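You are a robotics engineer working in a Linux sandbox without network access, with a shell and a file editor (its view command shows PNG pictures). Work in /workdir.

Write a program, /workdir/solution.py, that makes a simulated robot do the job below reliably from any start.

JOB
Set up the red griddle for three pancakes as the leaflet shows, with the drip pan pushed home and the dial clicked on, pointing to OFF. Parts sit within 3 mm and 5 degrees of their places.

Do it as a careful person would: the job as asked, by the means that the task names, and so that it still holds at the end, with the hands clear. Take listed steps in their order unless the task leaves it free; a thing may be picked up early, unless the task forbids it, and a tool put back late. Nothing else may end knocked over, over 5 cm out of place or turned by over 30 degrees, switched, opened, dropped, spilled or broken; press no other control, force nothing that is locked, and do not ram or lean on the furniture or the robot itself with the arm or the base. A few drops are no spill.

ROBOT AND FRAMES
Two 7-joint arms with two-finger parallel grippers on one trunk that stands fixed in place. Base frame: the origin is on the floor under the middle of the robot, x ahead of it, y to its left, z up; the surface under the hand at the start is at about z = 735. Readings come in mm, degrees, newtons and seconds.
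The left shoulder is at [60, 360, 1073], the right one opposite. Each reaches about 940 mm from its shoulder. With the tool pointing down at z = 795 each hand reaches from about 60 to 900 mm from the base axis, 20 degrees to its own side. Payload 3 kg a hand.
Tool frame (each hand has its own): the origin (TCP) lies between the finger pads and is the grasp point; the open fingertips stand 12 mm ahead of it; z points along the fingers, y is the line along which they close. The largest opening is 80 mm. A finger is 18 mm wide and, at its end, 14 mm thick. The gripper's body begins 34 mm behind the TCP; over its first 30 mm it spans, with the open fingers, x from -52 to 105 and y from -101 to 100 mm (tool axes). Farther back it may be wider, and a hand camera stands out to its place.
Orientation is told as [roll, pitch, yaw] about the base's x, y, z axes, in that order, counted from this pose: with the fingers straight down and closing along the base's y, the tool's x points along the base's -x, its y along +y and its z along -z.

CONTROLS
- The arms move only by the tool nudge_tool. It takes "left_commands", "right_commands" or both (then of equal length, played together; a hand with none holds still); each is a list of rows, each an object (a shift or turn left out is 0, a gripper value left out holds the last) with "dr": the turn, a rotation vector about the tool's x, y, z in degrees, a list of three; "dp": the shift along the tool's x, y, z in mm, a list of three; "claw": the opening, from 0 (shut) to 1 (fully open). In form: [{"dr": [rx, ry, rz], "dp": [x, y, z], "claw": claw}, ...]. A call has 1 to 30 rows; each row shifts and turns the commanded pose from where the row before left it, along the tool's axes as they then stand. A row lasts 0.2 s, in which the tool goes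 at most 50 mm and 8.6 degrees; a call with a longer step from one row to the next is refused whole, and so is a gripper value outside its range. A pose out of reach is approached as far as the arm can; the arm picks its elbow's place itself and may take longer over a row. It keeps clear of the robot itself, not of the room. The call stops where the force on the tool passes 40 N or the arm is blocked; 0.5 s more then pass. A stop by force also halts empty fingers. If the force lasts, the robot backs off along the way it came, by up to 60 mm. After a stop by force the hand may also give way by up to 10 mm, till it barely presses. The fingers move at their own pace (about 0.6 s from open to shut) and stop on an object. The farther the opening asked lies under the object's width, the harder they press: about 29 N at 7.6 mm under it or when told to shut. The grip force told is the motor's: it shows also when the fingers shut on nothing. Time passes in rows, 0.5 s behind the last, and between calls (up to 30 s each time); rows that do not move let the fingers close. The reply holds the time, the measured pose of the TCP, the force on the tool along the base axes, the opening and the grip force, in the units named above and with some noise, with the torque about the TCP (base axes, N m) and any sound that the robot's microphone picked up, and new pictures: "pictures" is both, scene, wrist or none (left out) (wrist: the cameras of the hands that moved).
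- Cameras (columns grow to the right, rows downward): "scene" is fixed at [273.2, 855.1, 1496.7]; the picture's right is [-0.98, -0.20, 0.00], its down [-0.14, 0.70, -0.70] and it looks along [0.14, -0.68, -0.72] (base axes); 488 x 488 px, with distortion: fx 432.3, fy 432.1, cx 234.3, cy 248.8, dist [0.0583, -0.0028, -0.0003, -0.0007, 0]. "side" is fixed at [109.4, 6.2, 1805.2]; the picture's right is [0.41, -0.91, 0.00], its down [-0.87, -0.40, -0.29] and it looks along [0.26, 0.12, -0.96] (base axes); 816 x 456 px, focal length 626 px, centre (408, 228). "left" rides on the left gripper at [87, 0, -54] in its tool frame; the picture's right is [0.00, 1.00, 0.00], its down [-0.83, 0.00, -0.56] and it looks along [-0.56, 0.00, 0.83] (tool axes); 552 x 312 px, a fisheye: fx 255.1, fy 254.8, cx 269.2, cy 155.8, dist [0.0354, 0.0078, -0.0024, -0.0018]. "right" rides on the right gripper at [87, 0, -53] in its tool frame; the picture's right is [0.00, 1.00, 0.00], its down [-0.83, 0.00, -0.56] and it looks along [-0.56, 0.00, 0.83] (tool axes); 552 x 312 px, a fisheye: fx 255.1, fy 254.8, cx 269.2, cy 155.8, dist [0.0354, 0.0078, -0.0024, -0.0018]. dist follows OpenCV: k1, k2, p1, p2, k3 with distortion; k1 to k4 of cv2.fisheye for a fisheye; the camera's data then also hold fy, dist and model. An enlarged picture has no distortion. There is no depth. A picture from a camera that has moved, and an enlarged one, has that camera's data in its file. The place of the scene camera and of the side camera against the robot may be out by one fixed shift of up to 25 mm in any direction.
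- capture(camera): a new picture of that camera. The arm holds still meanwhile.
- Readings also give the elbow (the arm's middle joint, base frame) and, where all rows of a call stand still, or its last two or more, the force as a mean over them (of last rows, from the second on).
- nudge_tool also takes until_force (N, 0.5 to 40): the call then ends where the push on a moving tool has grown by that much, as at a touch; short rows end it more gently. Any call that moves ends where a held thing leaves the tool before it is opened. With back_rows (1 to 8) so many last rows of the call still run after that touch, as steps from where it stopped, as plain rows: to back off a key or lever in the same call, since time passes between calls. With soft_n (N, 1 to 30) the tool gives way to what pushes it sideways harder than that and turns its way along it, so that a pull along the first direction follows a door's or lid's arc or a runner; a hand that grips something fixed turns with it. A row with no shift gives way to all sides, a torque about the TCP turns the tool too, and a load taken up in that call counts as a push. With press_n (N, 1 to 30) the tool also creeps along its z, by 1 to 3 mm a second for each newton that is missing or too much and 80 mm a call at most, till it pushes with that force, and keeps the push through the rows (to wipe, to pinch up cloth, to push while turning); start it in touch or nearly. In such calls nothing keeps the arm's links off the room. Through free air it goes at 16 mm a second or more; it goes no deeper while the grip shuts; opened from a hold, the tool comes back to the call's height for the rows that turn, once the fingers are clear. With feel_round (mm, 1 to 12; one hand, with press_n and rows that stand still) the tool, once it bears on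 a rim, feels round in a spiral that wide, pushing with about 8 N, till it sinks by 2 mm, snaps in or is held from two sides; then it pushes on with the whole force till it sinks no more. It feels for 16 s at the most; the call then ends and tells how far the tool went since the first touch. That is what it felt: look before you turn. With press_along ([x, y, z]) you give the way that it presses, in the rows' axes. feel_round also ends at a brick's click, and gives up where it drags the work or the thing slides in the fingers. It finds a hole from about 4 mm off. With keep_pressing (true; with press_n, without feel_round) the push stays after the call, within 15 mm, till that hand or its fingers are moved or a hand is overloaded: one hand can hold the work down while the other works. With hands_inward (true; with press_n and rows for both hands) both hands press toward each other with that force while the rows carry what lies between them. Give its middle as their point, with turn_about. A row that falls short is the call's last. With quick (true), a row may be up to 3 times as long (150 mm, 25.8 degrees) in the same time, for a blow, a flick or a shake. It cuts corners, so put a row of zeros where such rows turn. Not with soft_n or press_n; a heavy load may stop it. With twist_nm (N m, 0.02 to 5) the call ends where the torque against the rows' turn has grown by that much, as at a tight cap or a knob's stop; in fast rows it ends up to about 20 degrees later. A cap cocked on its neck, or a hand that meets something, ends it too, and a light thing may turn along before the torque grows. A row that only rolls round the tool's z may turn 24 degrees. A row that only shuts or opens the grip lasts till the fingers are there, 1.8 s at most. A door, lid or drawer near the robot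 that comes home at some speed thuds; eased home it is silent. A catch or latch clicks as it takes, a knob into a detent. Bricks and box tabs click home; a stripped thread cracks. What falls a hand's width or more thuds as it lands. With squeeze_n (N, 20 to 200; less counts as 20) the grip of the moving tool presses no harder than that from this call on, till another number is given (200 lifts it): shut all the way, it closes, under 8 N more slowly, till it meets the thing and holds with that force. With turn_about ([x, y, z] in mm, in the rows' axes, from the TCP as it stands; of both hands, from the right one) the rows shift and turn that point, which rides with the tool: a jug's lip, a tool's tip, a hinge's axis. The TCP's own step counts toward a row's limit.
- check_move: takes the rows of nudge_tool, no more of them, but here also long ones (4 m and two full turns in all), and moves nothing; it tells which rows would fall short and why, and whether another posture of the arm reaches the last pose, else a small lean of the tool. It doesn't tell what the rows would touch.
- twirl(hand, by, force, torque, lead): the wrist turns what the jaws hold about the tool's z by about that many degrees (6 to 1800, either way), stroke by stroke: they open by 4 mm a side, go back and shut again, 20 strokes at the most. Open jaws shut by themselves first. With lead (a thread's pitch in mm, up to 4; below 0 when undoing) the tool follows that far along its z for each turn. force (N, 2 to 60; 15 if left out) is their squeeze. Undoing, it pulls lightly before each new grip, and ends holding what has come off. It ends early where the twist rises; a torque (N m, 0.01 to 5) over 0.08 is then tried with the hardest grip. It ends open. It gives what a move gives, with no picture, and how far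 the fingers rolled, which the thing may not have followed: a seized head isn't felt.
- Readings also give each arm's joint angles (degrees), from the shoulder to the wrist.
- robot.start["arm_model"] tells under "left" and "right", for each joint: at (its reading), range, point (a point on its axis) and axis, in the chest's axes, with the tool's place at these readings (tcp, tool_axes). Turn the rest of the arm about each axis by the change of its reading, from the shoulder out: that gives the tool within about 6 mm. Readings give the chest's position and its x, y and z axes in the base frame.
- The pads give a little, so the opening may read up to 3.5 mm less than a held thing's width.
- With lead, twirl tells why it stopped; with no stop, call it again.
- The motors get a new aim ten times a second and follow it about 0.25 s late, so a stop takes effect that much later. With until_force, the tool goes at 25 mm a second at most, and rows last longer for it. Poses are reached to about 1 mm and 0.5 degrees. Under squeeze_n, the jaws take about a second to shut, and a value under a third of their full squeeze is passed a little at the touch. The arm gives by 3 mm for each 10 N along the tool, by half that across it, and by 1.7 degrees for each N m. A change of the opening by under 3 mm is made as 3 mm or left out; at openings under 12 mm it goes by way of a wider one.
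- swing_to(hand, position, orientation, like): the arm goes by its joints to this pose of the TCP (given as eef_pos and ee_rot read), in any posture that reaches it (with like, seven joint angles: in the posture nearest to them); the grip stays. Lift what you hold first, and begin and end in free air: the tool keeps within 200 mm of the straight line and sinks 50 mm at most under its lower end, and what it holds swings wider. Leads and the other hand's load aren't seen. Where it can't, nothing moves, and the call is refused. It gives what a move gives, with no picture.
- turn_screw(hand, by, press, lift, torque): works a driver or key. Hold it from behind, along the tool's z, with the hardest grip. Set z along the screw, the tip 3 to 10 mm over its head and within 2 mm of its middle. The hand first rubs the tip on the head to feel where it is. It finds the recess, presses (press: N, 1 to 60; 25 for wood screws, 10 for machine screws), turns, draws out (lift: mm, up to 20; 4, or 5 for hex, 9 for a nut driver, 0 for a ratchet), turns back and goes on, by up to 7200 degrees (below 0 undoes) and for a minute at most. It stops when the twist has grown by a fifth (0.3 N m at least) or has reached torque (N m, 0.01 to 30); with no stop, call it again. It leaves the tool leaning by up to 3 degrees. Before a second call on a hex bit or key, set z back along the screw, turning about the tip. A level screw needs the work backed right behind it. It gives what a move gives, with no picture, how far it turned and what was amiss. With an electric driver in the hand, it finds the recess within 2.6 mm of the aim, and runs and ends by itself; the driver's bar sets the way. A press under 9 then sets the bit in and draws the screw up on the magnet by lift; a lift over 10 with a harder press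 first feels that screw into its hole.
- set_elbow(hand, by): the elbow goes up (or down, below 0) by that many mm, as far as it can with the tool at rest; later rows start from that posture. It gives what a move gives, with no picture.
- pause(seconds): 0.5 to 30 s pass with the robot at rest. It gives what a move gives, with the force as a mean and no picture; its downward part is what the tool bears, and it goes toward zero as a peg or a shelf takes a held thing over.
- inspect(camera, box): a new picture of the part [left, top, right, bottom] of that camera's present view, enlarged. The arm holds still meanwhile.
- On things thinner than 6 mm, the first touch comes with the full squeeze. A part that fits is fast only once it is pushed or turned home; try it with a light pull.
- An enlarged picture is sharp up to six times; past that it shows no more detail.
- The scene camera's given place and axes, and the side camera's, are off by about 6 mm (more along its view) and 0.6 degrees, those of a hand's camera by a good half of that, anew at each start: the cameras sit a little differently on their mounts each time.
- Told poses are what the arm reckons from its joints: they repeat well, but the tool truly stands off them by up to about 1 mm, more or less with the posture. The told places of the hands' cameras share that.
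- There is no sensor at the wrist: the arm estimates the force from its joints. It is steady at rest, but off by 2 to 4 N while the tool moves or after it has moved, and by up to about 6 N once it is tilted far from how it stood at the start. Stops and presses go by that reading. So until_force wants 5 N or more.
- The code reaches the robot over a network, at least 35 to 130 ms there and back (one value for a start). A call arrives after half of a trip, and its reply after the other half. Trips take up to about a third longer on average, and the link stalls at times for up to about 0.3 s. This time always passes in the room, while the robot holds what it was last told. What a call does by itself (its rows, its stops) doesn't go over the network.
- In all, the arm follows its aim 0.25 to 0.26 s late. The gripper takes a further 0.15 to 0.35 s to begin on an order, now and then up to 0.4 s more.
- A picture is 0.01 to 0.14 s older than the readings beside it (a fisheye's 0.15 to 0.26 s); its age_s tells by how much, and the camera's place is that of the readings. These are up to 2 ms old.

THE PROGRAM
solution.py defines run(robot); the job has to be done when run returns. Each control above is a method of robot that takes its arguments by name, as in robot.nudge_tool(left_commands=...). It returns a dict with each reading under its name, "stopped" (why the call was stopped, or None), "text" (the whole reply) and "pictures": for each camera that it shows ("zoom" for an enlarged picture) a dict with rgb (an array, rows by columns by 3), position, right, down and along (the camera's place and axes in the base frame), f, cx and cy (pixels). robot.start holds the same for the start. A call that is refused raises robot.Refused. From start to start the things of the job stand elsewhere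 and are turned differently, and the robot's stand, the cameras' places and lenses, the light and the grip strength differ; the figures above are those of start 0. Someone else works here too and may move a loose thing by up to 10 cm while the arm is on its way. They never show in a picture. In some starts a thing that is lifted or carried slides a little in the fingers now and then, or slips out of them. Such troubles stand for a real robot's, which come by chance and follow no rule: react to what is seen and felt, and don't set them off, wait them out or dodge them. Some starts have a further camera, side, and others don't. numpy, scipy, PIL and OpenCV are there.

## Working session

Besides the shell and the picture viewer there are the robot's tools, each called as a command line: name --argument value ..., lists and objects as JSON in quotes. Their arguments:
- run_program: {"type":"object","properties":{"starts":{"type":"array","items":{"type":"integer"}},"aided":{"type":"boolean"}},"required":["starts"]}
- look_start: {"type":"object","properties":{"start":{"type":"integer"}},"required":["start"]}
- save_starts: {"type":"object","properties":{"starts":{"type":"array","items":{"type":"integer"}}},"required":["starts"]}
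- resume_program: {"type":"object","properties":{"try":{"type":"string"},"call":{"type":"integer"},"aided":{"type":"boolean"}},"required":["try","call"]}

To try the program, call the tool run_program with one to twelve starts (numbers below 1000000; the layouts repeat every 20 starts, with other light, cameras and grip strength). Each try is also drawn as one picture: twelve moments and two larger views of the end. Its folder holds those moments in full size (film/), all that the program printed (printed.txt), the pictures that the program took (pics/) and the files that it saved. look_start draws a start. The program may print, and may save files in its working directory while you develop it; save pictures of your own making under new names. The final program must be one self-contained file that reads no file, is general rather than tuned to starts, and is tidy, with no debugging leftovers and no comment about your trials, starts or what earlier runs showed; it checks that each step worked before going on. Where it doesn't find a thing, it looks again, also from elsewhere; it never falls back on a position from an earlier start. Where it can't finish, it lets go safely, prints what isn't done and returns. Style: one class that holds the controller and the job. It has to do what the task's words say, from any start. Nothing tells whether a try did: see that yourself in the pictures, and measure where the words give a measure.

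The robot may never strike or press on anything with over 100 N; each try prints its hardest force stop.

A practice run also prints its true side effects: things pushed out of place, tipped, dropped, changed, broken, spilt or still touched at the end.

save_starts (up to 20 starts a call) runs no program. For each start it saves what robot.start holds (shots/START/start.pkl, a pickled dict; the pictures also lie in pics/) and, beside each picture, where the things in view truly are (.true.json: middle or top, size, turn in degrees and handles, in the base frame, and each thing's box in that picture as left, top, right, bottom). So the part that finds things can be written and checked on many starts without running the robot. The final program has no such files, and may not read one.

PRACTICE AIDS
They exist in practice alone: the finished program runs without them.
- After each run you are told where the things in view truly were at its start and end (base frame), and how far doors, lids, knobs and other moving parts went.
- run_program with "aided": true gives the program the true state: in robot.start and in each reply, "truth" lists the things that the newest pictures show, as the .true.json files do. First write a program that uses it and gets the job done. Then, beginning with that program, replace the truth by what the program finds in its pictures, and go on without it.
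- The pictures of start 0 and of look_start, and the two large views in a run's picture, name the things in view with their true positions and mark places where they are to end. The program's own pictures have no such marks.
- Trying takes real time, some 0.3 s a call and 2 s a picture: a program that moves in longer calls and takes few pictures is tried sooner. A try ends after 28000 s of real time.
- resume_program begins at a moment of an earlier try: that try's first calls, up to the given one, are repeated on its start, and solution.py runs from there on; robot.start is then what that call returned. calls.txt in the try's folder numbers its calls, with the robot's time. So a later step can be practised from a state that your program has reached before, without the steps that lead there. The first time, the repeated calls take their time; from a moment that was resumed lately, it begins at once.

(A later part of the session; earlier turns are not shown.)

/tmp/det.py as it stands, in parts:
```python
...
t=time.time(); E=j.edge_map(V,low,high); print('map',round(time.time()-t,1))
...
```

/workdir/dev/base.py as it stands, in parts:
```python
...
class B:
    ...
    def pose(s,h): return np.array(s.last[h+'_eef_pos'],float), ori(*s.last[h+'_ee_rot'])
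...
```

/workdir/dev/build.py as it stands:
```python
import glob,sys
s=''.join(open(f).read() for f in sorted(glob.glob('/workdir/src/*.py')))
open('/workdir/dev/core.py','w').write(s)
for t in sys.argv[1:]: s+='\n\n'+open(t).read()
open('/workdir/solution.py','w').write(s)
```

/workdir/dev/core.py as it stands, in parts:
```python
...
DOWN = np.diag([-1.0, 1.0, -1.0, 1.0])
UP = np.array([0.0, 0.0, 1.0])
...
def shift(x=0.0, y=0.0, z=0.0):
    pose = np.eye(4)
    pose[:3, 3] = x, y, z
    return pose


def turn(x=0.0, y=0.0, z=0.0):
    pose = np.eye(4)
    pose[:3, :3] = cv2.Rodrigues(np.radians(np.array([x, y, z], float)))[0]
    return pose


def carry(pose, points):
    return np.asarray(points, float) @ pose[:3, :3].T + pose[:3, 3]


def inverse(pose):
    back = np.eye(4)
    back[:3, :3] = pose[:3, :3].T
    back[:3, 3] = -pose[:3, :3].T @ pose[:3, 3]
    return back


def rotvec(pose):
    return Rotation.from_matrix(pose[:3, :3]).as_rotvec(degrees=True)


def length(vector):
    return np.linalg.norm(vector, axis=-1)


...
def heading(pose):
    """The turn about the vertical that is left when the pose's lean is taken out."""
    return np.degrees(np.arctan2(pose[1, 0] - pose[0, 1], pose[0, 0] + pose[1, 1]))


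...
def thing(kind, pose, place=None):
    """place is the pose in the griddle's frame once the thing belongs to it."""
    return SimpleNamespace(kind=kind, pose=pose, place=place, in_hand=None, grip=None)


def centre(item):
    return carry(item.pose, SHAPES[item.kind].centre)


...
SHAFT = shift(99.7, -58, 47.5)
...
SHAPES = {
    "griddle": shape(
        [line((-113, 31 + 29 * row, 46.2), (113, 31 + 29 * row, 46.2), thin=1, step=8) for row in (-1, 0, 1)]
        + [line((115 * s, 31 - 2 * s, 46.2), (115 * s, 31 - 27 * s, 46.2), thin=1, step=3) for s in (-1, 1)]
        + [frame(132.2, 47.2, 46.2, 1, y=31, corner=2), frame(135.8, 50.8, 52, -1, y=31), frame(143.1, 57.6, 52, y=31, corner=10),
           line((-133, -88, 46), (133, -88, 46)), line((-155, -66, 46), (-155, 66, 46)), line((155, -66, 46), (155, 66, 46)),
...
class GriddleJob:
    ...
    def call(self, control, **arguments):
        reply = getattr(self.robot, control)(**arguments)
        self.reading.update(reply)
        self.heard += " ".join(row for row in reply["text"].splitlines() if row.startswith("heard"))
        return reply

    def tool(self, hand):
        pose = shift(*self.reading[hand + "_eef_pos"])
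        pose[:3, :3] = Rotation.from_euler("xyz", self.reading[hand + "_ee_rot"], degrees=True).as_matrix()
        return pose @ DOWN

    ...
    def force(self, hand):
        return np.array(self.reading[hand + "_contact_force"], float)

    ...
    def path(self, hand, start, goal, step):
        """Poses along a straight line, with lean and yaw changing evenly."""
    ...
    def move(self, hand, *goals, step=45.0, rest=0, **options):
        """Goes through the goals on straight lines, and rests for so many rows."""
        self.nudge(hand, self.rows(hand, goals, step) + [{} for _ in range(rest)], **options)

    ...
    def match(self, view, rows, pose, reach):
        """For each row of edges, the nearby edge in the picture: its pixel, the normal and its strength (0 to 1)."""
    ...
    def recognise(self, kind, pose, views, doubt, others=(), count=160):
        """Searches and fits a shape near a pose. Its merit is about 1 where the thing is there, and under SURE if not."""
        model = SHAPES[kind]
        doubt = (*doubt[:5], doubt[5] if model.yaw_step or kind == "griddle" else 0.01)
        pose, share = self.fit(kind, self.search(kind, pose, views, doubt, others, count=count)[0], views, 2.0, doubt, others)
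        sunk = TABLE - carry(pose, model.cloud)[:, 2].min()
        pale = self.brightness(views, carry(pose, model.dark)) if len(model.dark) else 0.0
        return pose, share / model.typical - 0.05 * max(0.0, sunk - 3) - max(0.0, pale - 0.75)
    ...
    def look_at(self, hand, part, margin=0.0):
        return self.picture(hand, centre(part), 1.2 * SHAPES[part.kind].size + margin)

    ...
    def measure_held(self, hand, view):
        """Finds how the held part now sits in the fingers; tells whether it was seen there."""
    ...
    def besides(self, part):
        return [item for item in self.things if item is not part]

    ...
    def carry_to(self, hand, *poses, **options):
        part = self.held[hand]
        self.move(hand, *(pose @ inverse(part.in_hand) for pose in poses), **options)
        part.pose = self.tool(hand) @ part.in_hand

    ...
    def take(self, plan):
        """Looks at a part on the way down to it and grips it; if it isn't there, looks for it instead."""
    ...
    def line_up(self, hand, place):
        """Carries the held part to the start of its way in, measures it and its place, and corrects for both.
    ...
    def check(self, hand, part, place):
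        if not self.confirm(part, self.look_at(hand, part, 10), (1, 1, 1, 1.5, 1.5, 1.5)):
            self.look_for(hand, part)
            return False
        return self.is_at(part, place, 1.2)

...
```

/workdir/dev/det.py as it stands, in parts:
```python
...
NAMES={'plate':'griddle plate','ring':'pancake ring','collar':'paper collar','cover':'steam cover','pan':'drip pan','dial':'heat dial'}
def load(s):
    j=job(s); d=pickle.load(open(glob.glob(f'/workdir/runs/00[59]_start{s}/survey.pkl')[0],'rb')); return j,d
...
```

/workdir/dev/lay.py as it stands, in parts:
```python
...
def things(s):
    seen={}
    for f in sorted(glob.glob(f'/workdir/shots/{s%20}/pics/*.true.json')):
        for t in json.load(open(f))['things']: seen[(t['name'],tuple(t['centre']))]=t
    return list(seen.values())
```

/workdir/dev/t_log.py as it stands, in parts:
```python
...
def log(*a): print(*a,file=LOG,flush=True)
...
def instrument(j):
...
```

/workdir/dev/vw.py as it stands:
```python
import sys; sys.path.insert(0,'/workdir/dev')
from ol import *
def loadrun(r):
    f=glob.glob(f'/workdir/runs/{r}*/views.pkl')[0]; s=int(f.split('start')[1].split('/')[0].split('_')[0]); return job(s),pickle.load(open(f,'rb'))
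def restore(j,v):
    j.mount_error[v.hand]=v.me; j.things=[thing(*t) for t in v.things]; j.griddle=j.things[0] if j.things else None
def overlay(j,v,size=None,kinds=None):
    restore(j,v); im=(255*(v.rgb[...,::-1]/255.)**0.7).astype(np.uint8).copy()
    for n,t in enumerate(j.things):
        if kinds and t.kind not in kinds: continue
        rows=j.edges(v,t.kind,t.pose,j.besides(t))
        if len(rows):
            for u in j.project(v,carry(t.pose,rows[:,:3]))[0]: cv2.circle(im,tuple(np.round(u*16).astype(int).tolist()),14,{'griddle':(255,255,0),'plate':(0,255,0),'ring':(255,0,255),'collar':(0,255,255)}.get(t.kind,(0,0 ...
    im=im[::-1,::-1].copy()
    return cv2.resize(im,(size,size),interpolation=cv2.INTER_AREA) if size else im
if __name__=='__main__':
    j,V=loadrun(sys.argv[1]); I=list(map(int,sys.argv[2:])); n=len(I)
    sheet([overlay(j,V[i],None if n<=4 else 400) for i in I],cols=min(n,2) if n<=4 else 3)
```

View /tmp/a.png

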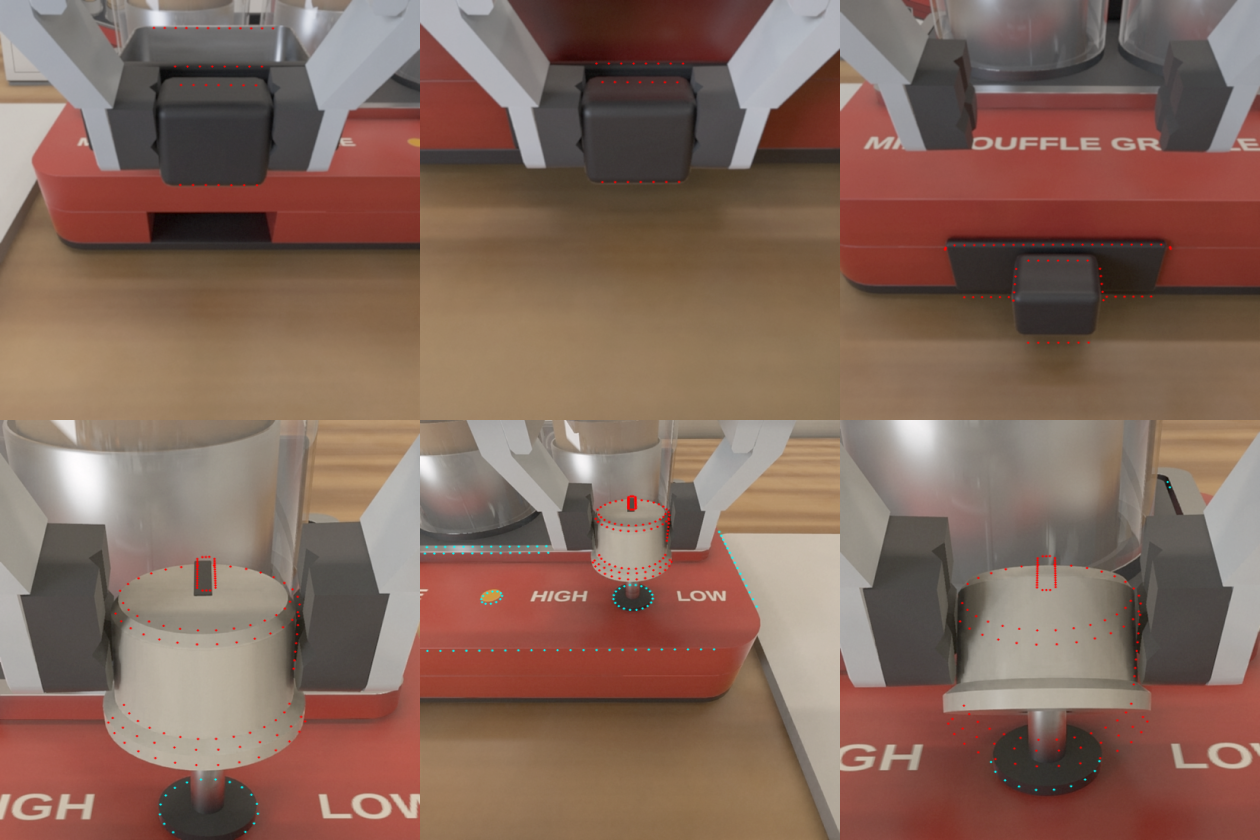

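```bash
cd /workdir
cat > dev/bias.py <<'E'
import sys; sys.path.insert(0,'/workdir/dev')
from vw import *
from det import NAMES
import re
def cases(kinds,runs):
    for r in runs:
        j,V=loadrun(r); L=open(glob.glob(f'/workdir/runs/{r}*/log.txt')[0]).read().splitlines(); kind=None
        for l in L:
            if l.startswith('== '): kind=l.split()[1]
            m=re.match(r'   (confirm|held|base) v(\d+) True',l)
            if m and kind in kinds: yield r,j,V,kind,m[1],int(m[2])
def truth_pose(v,kind,near):
    T=[t for t in v.truth if t['name']==NAMES.get(kind,'red griddle')]
    if not T: return None,None
    T=min(T,key=lambda t:length(np.array(t['centre'])-near))
    return shift(*T['centre'])@turn(z=T['yaw'])@shift(*-(SHAPES[kind].centre if kind!='griddle' else np.array([0,0,29.7]))),T
if __name__=='__main__':
    runs=sys.argv[2].split(',') if len(sys.argv)>2 else ['011_start0','011_start1']+[f'012_start{s}' for s in range(2,10)]
    kinds=sys.argv[1].split(','); R={}
    for r,j,V,kind,what,i in cases(kinds,runs):
        v=V[i]; restore(j,v); k='griddle' if what=='base' else kind
        part=min((t for t in j.things if t.kind==k),key=lambda t:length(centre(t)[:2]-v.tool[:2,3]))
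        P,T=truth_pose(v,k,centre(part))
        if P is None or T['tilt']>2 or length((P-part.pose)[:3,3])>8: continue
        if k=='griddle': p,m=j.recognise(k,P,[v],(2,2,.8,.1,.1,.5),j.besides(part))
        else: p,m=j.recognise(k,P,[v],(1.5,1.5,1.5,2,2,2),j.besides(part))
        at=carry(inverse(P),v.tool[:3,3]) if k=='griddle' else SHAPES[k].centre
        e=(carry(p,at)-carry(P,at)); ax=turn(z=heading(v.tool@DOWN))[:3,:3]
        key=what if what!='confirm' else ('far' if v.tool[2,3]-centre(part)[2]>100 else 'near')
        R.setdefault((kind,key),[]).append([*(e@ax),*(rotvec(p@inverse(P))@ax),m])
    for k,a in sorted(R.items()):
        a=np.array(a); print(k,len(a),'mean',np.median(a,0),'sd',a.std(0))
E
time python3 dev/bias.py plate,ring,collar,cover,pan,dial
```

```text
('collar', 'base') 21 mean [-0.31  0.04 -0.11 -0.    0.   -0.15  1.09] sd [0.61 0.84 0.24 0.01 0.01 0.33 0.01]
('collar', 'far') 21 mean [ 0.26  0.54 -0.34  0.02  0.07  0.    1.15] sd [0.45 0.82 0.25 0.1  0.09 0.   0.04]
('collar', 'held') 42 mean [ 0.29  0.2  -0.08 -0.02  0.03  0.    1.16] sd [0.59 0.72 0.43 0.33 0.28 0.   0.03]
('collar', 'near') 42 mean [ 0.31  0.44 -0.3   0.01  0.04 -0.    1.13] sd [0.49 0.7  0.26 0.11 0.1  0.   0.04]
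('cover', 'base') 23 mean [-0.68 -0.09 -0.24  0.    0.   -0.23  1.08] sd [0.64 0.68 0.2  0.01 0.01 0.29 0.02]
('cover', 'far') 16 mean [-0.29  0.88 -0.03  0.78  0.87 -0.    1.19] sd [0.61 0.73 0.51 0.68 0.56 0.   0.05]
('cover', 'held') 47 mean [-0.31  0.05  0.04  0.15  0.13  0.    1.05] sd [0.86 0.76 0.49 0.6  1.09 0.   0.06]
('cover', 'near') 37 mean [-0.11  0.49 -0.94  0.05  1.13 -0.    1.3 ] sd [0.62 0.73 0.37 0.41 0.62 0.   0.11]
('dial', 'base') 10 mean [-0.88  0.3  -0.21  0.02 -0.01 -0.04  0.94] sd [0.49 0.59 0.28 0.02 0.01 0.3  0.02]
('dial', 'far') 8 mean [-0.36  0.26  1.22 -0.18  0.3  -0.09  1.35] sd [0.85 0.6  0.3  0.13 0.16 0.6  0.06]
('dial', 'held') 11 mean [-1.47  0.06  0.9   0.17  0.16  0.1   1.06] sd [0.63 0.57 0.5  0.28 0.48 0.19 0.11]
('dial', 'near') 12 mean [-0.9   0.41  1.25 -0.09 -0.07 -0.22  1.35] sd [0.78 0.66 0.46 0.1  0.26 0.49 0.04]
('pan', 'base') 13 mean [-1.24 -0.12 -0.15 -0.01 -0.01  0.05  1.08] sd [0.48 0.6  0.21 0.02 0.01 0.18 0.01]
('pan', 'far') 19 mean [-0.04  0.13 -0.5  -0.29 -0.23 -0.37  1.2 ] sd [0.65 0.65 0.48 0.42 0.37 0.39 0.06]
('pan', 'held') 44 mean [-1.25  0.27  0.07  0.01 -0.09  0.08  1.17] sd [0.48 0.5  0.48 0.35 0.69 0.57 0.21]
('pan', 'near') 24 mean [-0.01  0.29 -0.23 -0.1  -0.68 -0.06  1.06] sd [0.8  0.53 0.25 0.4  1.36 0.42 0.11]
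('plate', 'base') 15 mean [-0.31  0.16  0.05  0.   -0.01 -0.19  0.98] sd [0.97 1.18 0.35 0.02 0.02 0.24 0.1 ]
('plate', 'far') 11 mean [-0.1  -0.15 -0.09 -0.09  0.08  0.12  1.06] sd [0.78 0.55 0.23 0.55 0.08 0.31 0.07]
('plate', 'held') 92 mean [ 0.25 -0.14 -0.05 -0.12  0.07 -0.06  0.94] sd [0.4  0.49 0.36 0.51 0.24 0.35 0.09]
('plate', 'near') 19 mean [-0.01  0.31 -0.01 -0.1   0.12 -0.05  1.1 ] sd [0.67 0.74 0.32 0.7  0.16 0.31 0.06]
('ring', 'base') 23 mean [-0.48  0.1  -0.15  0.    0.01 -0.08  1.1 ] sd [0.61 0.61 0.27 0.02 0.01 0.32 0.03]
('ring', 'far') 23 mean [ 0.41  0.31 -0.59 -0.02  0.04  0.    1.41] sd [0.61 0.68 0.31 0.07 0.14 0.   0.09]
('ring', 'held') 45 mean [ 0.38  0.31 -0.04 -0.    0.06  0.    1.29] sd [0.59 0.59 0.39 0.33 0.2  0.   0.1 ]
('ring', 'near') 45 mean [ 0.07  0.34 -0.2  -0.03  0.01  0.    1.38] sd [0.65 0.59 0.3  0.09 0.16 0.   0.07]
real	0m37.023s
user	0m35.348s
sys	0m1.504s
```

```bash
cd /workdir && head -30 dev/t_exp2.py; cat dev/det.py | head -30; python3 - <<'E'
import pickle,numpy as np
s=pickle.load(open('/workdir/shots/0/start.pkl','rb'))
print(s.keys()); print(s['arm_model']['right']['range'], s['arm_model']['left'].keys(), s['arm_model']['left']['tcp'], s['arm_model']['left']['tool_axes'])
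E
grep -n "check_move" -r dev/*.py | head -5
```

```text
import pickle,time
np.set_printoptions(precision=1,suppress=True,linewidth=200)
LOG=open('log.txt','w')
def log(*a): print(*a,file=LOG,flush=True)
def desc(p): return f"({p[0,3]:.1f},{p[1,3]:.1f},{p[2,3]:.1f}) yaw {heading(p):.1f} tilt {rotvec(p@turn(z=-heading(p)))[:2]}"
def run(robot):
    old=pickle.load(open('/workdir/runs/006_start0/views.pkl','rb')); s0=pickle.load(open('/workdir/shots/0/start.pkl','rb'))
    j=GriddleJob(SimpleNamespace(start=s0)); V={}; now=dict(robot.start)
    class R:
        start=s0
        def __getattr__(self,k): return getattr(robot,k)
    j.robot=R(); j.reading.update(now); j.mount_error=old['me']; j.mount_error['right']=shift(z=-1.8)@j.mount_error['right']
    def say(n,h):
        r=j.reading; log(n,h,desc(j.tool(h)@DOWN),'w',j.width(h),'g',r[h+'_grip_force'],'F',j.force(h),'M',r[h+'_moment'],'stop',bool(j.stopped),r.get(h+'_mean force'),[l for l in r['text'].split('\n') if 'sound' in l or 'heard' in l or 'felt' in l or 'feel' in l])
    def truth(name,near):
        c=[t for t in j.reading.get('truth') or [] if name in t['name']]
        return min(c,key=lambda t:length(np.array(t['centre'])-near[:3,3])) if c else None
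    def keep(n,v): V[n]=SimpleNamespace(**dict(vars(v),cache={})); pickle.dump(V,open('views.pkl','wb')); return v
    G=np.array([506,177,781.]); g=shift(506,177,735)@turn(z=-89.5); GG={}
    h='right'; vs=[]
    j.move(h,shift(z=100)@j.tool(h))
    for yaw,slant in [(0,30),(40,40)]:
        j.move(h,j.viewpoint(h,G,330,yaw,slant),rest=2,opening=80); vs.append(j.picture(h,G,350))
    GG[h],sh=j.fit('griddle',g,vs,3,LEVEL,[('plate',g@RECESS)]); log(desc(GG[h]),sh)
    V['me']=j.mount_error; V['GG']=GG
    def cycle(n,h,kind,pose,grip,opening,place,size,lift=70,squeeze=200,drop=0,under=()):
        t=pose@grip; mid=carry(pose,SHAPES[kind].middle*UP*0.7)
        j.move(h,shift(z=1000-j.tool(h)[2,3])@j.tool(h),shift(z=1000-t[2,3])@t,shift(z=130)@t,opening=80,rest=2); a=keep(n+'_a',j.picture(h,mid,size))
        j.move(h,shift(z=50)@t,rest=2); b=keep(n+'_b',j.picture(h,mid,size))
        d=(3,3,2,3,3,3)
import sys; sys.path.insert(0,'/workdir/dev')
from ol import *
NAMES={'plate':'griddle plate','ring':'pancake ring','collar':'paper collar','cover':'steam cover','pan':'drip pan','dial':'heat dial'}
def load(s):
    j=job(s); d=pickle.load(open(glob.glob(f'/workdir/runs/00[59]_start{s}/survey.pkl')[0],'rb')); return j,d
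if __name__=='__main__':
  for s in map(int,sys.argv[1:]):
    j,d=load(s); g=calib(j,d,False); tg=[t for t in d['seen'] if t['name']=='red griddle'][0]
    print(s,desc(g),tg['centre'],tg['yaw'])
    V=d['sur_left']+d['sur_right']; low=g[:2,3]+(-310,-560); high=g[:2,3]+(220,560)
    E=j.edge_map(V,low,high)
    for kind,n in KIT.items():
        t=time.time(); m=SHAPES[kind]
        rests=[shift(z=z)@turn(z=y) for z in ((1,7) if m.round else (6,)) for y in ([0] if m.round else np.arange(0,360,{'plate':4,'pan':10,'dial':20}[kind]))]
        if m.round: rests+=[shift(z=6)@turn(z=y)@turn(x=11) for y in range(0,360,45)]
        P=j.proposals(kind,E,low,rests,2*n+4); t1=time.time()-t; o=[]
        for p in P:
            vs=j.best_views(V,kind,p); db=(3,3,3,5,5,4) if kind!='plate' else (3,3,3,2,2,2)
            q,sc=j.search(kind,p,vs,db); q,sh=j.fit(kind,q,vs,2,db)
            c=carry(q,m.bounds[0].mean(0)); e=min([length(c-t['centre']) for t in d['seen'] if t['name']==NAMES[kind]])
            z=carry(q,m.cloud)[:,2].min()-TABLE
            if e<6 or sh>0.35: o.append(f"{'*' if e<6 else ' '}{e:.0f}:{sh:.2f}z{z:.0f}v{len(vs)}"+(f"b{j.brightness(vs,carry(q,m.dark)):.2f}" if len(m.dark) else ''))
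        print('  ',kind,' '.join(o))
dict_keys(['stopped', 'text', 't', 'left_eef_pos', 'left_ee_rot', 'left_contact_force', 'left_moment', 'left_grip_width', 'left_grip_force', 'left_joint angles', 'left_elbow', 'right_eef_pos', 'right_ee_rot', 'right_contact_force', 'right_moment', 'right_grip_width', 'right_grip_force', 'right_joint angles', 'right_elbow', 'chest position', 'chest axes', 'pictures', 'arm_model'])
[[-164.0, 164.0], [-99.0, 99.0], [-164.0, 164.0], [6.0, 174.0], [-164.0, 164.0], [-33.0, 179.0], [-209.0, 119.0]] dict_keys(['at', 'range', 'point', 'axis', 'slides', 'tcp', 'tool_axes']) [598.6, 237.8, 26.2] [[-1.0, -0.0004, -0.0001], [-0.0004, 1.0, -0.0003], [0.0001, -0.0003, -1.0]]
```

```bash
cd /workdir && cat > dev/t_res.py <<'E'
import glob
def rebuild(robot,run,view):
    V=pickle.load(open(glob.glob(f'/workdir/runs/{run}*/views.pkl')[0],'rb')); s=int(run.split('start')[1])
    s0=pickle.load(open(f'/workdir/shots/{s%20}/start.pkl','rb'))
    j=GriddleJob(SimpleNamespace(start=s0)); now=dict(robot.start)
    class R:
        start=s0
        def __getattr__(self,k): return getattr(robot,k)
    j.robot=R(); j.reading.update(now)
    for v in V[:view+1]: j.mount_error[v.hand]=v.me
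    j.things=[thing(*t) for t in V[view].things]; j.griddle=j.things[0]
    instrument(j); return j
def truth(j,name): return [(t['centre'],t['yaw'],t['tilt']) for t in j.reading.get('truth') or [] if name in t['name']]
def run(robot):
    try: experiment(robot)
    except Exception: log(traceback.format_exc()); print('CRASH')
    pickle.dump(VIEWS,open('views.pkl','wb'))
E
cat > dev/t_x.py <<'E'
def experiment(robot):
    j=rebuild(robot,'012_start8',98); part=[t for t in j.things if t.kind=='dial'][0]
    plan=j.plan(part,SHAFT); h=plan.hand
    t=time.time(); r=j.robot.check_move(right_commands=[{'dp':[0,0,-100]},{'dp':[300,0,0],'dr':[0,0,100]},{'dp':[900,0,0]}]); log(time.time()-t,{k:v for k,v in r.items() if k!='pictures'})
    r=j.robot.check_move(right_commands=[{'dp':[0,0,-100]}]); log({k:v for k,v in r.items() if k!='pictures'})
    j.take(plan); seat=j.line_up(h,SHAFT)
    def z(): return (inverse(j.griddle.pose@SHAFT)@j.tool(h)@part.in_hand)[:3,3]
    for dx,dy in [(0,-1),(0,0),(0,-2),(1,-1),(-1,-1),(0,1.5),(2.5,-1),(0,-4)]:
        j.carry_to(h,j.griddle.pose@shift(dx,dy,17)@SHAFT,step=8,rest=2)
        j.carry_to(h,j.griddle.pose@shift(dx,dy,3)@SHAFT,step=2,until_force=5)
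        log((dx,dy),'touch',bool(j.stopped),z(),j.force(h))
        if z()[2]>10:
            t=j.reading['t']; r=j.call('nudge_tool',**{h+'_commands':[{},{}]},press_n=8,feel_round=4,press_along=(-UP@j.tool(h)[:3,:3]).tolist())
            log('  feel',round(j.reading['t']-t,1),z(),j.force(h),[l for l in r['text'].splitlines() if not l.startswith(('left','right','chest','t:'))])
        j.measure_held(h,j.look_at(h,part)); log('  truth',truth(j,'dial'))
        j.move(h,shift(z=17-z()[2])@j.tool(h),step=4)
        j.measure_held(h,j.look_at(h,part))
E
python3 dev/build.py dev/t_log.py dev/t_res.py dev/t_x.py
```

```text
(no output)
```

resume_program --try "012_start8" --call 251 --aided true

```text
start 8: the program ran to its end; ended at 515 s after 55 calls; force stops 0; side effects: griddle dial is still touched; picture: runs/013_start8/film.png
truly, at the start (base frame, mm): red griddle middle [508.0, 224.0, 765.0], turned -90.0 degrees; griddle plate middle [445.0, 655.0, 758.0], turned -94.0 degrees; pancake ring middle [341.0, 389.0, 760.0], turned 114.0 degrees; paper collar middle [321.0, -57.0, 769.0], turned -127.0 degrees; steam cover middle [333.0, -179.0, 788.0], turned -90.0 degrees; pancake ring middle [467.0, 441.0, 763.0], turned 43.0 degrees; paper collar middle [529.0, 18.0, 769.0], turned -96.0 degrees; steam cover middle [439.0, -162.0, 788.0], turned 12.0 degrees; pancake ring middle [579.0, 517.0, 763.0], turned -12.0 degrees; paper collar middle [553.0, -79.0, 769.0], turned -90.0 degrees; steam cover middle [557.0, -179.0, 788.0], turned -90.0 degrees; drip pan middle [325.0, 109.0, 746.0], turned -34.0 degrees; heat dial middle [442.0, -8.0, 752.0], turned 174.0 degrees; white prep board middle [445.0, -93.0, 739.0], turned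 -90.0 degrees; leaflet middle [776.0, 165.0, 868.0], turned -104.0 degrees; beater whisk middle [685.0, -311.0, 819.0], turned -90.0 degrees
truly, at the end (base frame, mm): red griddle middle [508.0, 224.0, 765.0], turned -90.0 degrees; griddle plate middle [540.0, 224.0, 796.0], turned -90.0 degrees; pancake ring middle [535.0, 310.0, 806.0], turned -155.0 degrees; paper collar middle [535.0, 137.0, 812.0], turned -98.0 degrees; steam cover middle [536.0, 224.0, 831.0], turned -90.0 degrees; pancake ring middle [534.0, 224.0, 806.0], turned 44.0 degrees; paper collar middle [534.0, 224.0, 812.0], turned -52.0 degrees; steam cover middle [535.0, 311.0, 831.0], turned 12.0 degrees; pancake ring middle [535.0, 137.0, 806.0], turned -12.0 degrees; paper collar middle [536.0, 310.0, 812.0], turned -87.0 degrees; steam cover middle [534.0, 139.0, 831.0], turned -90.0 degrees; drip pan middle [442.0, 295.0, 755.0], turned -91.0 degrees; heat dial middle [449.0, 123.0, 807.0], turned -63.0 degrees; white prep board middle [445.0, -93.0, 739.0], turned -90.0 degrees; leaflet middle [776.0, 165.0, 868.0], turned -104.0 degrees; white prep board middle [445.0, 543.0, 739.0], turned -90.0 degrees
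```

```bash
cd /workdir && cat runs/013*/log.txt | cut -c1-700
```

```text
1.788144588470459 {'stopped': None, 'text': "right hand would fall short: row 2, 3 (row 2: the arm would meet the robot's body; short by 217.0 mm and 73.0 degrees; no clear posture reaches the last pose from here)", 'right hand would fall short': "row 2, 3 (row 2: the arm would meet the robot's body; short by 217.0 mm and 73.0 degrees; no clear posture reaches the last pose from here)", 'truth': [{'name': 'red griddle', 'centre': [508.0, 224.0, 765.0], 'size': [310.0, 177.0, 60.0], 'yaw': -90.0, 'tilt': 0, 'foot_top_z': [735.0, 794.0]}, {'name': 'griddle plate', 'centre': [540.0, 224.0, 796.0], 'size': [270.0, 100.0, 30.0], 'yaw': -90.0, 'tilt': 0, 'foot_top_z': [781.0, 811.0]}, {'name': 'pa
{'stopped': None, 'text': 'every row is in reach', 'every row is in reach': '', 'truth': [{'name': 'red griddle', 'centre': [508.0, 224.0, 765.0], 'size': [310.0, 177.0, 60.0], 'yaw': -90.0, 'tilt': 0, 'foot_top_z': [735.0, 794.0]}, {'name': 'griddle plate', 'centre': [540.0, 224.0, 796.0], 'size': [270.0, 100.0, 30.0], 'yaw': -90.0, 'tilt': 0, 'foot_top_z': [781.0, 811.0]}, {'name': 'pancake ring', 'centre': [535.0, 310.0, 806.0], 'size': [62.0, 62.0, 40.0], 'yaw': -155.0, 'tilt': 0, 'foot_top_z': [786.0, 826.0]}, {'name': 'paper collar', 'centre': [535.0, 137.0, 812.0], 'size': [57.0, 57.0, 52.0], 'yaw': -98.0, 'tilt': 0, 'foot_top_z': [786.0, 838.0]}, {'name': 'steam cover', 'centre': [53
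  plan call 0 right cost 2.4 at (109.2,-165.1,5.2) y-0.1 t[0.2 0. ] grip 19 yaw -1 spot False
   confirm v0 True [1.28 1.23] d (0.7,-1.5,-3.1) y-2.3 t[-0.2 -0. ] z3.0 lean 0.0
   confirm v1 True [1.30 1.33] d (0.3,-0.3,-1.3) y-2.7 t[0. 0.] z1.8 lean 0.0
  take -> True w27.1 F[0.1 0.2 0.4] J[87, 37, -23, 127, 15, 16, 60]
   held v2 True [1.05] d (0.7,-0.4,0.1) y-3.9 t[-0.2  0.4]
   base v3 True [0.83] d (0.3,-0.2,0.3) y0.1 t[0. 0.] z1.3
   ! call 12 t460.1 nudge_tool stopped=stopped in row 8 (right hand): TOUCH's line, as far along as t []
(0, -1) touch True [ 0.2 -0.8  5.4] [-0.6 -0.9  0.2]
   held v4 True [1.22] d (-0.5,-0.3,0.1) y-0.8 t[0.4 0.1]
  truth [([449.0, 124.0, 797.0], -91.0, 1)]
   held v5 True [1.13] d (0.1,0.3,-0.2) y-0.6 t[1.2 0.2]
(0, 0) touch False [-0.3 -0.1  3.5] [-1.2  1.4  2.8]
   held v6 True [1.23] d (0.3,-0.7,0.6) y-0.7 t[-0.9 -0.2]
  truth [([450.0, 124.0, 795.0], -90.0, 1)]
   held v7 True [1.16] d (-0.2,-0.2,-0.0) y0.3 t[-0.2  0.9]
(0, -2) touch False [-0.1 -1.7  3.1] [-1.   0.3  1.9]
   held v8 True [1.28] d (-0.1,0.2,0.2) y-0.0 t[2.2 0.2]
  truth [([449.0, 124.0, 794.0], -90.0, 2)]
   held v9 True [1.15] d (-0.1,0.0,-0.3) y-0.1 t[0.2 0.1]
   ! call 27 t475.0 nudge_tool stopped=stopped in row 6 (right hand): TOUCH's line, as far along as t []
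(1, -1) touch True [ 0.3 -0.9 11.3] [ 0.7 -0.4 -0.1]
   ! call 28 t481.7 nudge_tool stopped=stopped in row 2 (right hand): it sank and bears again, or is held from two sides; the commanded pose is now the measured one []
  feel 6.7 [ 0.1 -1.1  2.8] [-0.5  0.7  0. ] ['the right tool went since the first touch: [-0.3, -0.2, 0.1]', 'stopped in row 2 (right hand): it sank and bears again, or is held from two sides; the commanded pose is now the measured one']
   held v10 True [1.22] d (-0.2,0.2,0.3) y-0.3 t[0.6 0.1]
  truth [([449.0, 124.0, 794.0], -90.0, 0)]
   held v11 True [1.19] d (0.4,-0.2,-0.1) y-0.1 t[0.3 0. ]
(-1, -1) touch False [-0.5 -1.4  3.2] [ 0.4 -1.8  0.2]
   held v12 True [1.21] d (-0.4,0.1,0.1) y0.2 t[ 0.1 -0. ]
  truth [([449.0, 125.0, 794.0], -90.0, 1)]
   held v13 True [1.17] d (0.1,0.1,-0.2) y0.3 t[-0.2  0.2]
   ! call 38 t491.6 nudge_tool stopped=stopped in row 4 (right hand): TOUCH's line, as far along as t []
(0, 1.5) touch True [-0.   1.6 13. ] [-0.4 -0.7  0.8]
   ! call 39 t497.2 nudge_tool stopped=stopped in row 2 (right hand): it sank and bears again, or is held from two sides; the commanded pose is now the measured one []
  feel 5.6 [-0.4  0.7  7.5] [ 0.2 -0.7  1.1] ['the right tool went since the first touch: [-1.0, 0.1, -5.0]', 'stopped in row 2 (right hand): it sank and bears again, or is held from two sides; the commanded pose is now the measured one']
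   held v14 True [0.69 0.77] d (1.7,-5.9,3.4) y-18.3 t[-14.2  -5.3]
  truth [([451.0, 124.0, 798.0], -91.0, 14)]
   held v15 True [0.71 0.75] d (-2.8,3.6,-1.6) y-11.8 t[0.8 4.9]
(2.5, -1) touch False [ 1.5 -1.2  3.4] [-1.3  3.3  1.7]
   held v16 False [0.37 0.41 0.34] d (0.0,0.0,0.0) y0.0 t[0. 0.]
  truth [([449.0, 124.0, 794.0], -61.0, 0)]
   held v17 False [0.40 0.37 0.41] d (0.0,0.0,0.0) y0.0 t[0. 0.]
   ! call 49 t508.4 nudge_tool stopped=stopped in row 5 (right hand): TOUCH's line, as far along as t []
(0, -4) touch True [-0.  -3.8 13.3] [-0.9 -2.   0.3]
   ! call 50 t513.2 nudge_tool stopped=stopped in row 2 (right hand): it sank and bears again, or is held from two sides; the commanded pose is now the measured one []
  feel 4.8 [ 1.5 -1.9  3.6] [ 0.7 -1.5  3. ] ['the right tool went since the first touch: [1.7, -2.4, -9.8]', 'stopped in row 2 (right hand): it sank and bears again, or is held from two sides; the commanded pose is now the measured one']
   held v18 False [0.40 0.42 0.40] d (0.0,0.0,0.0) y0.0 t[0. 0.]
  truth [([449.0, 124.0, 794.0], -63.0, 2)]
   held v19 False [0.33 0.39 0.57] d (0.0,0.0,0.0) y0.0 t[0. 0.]
```

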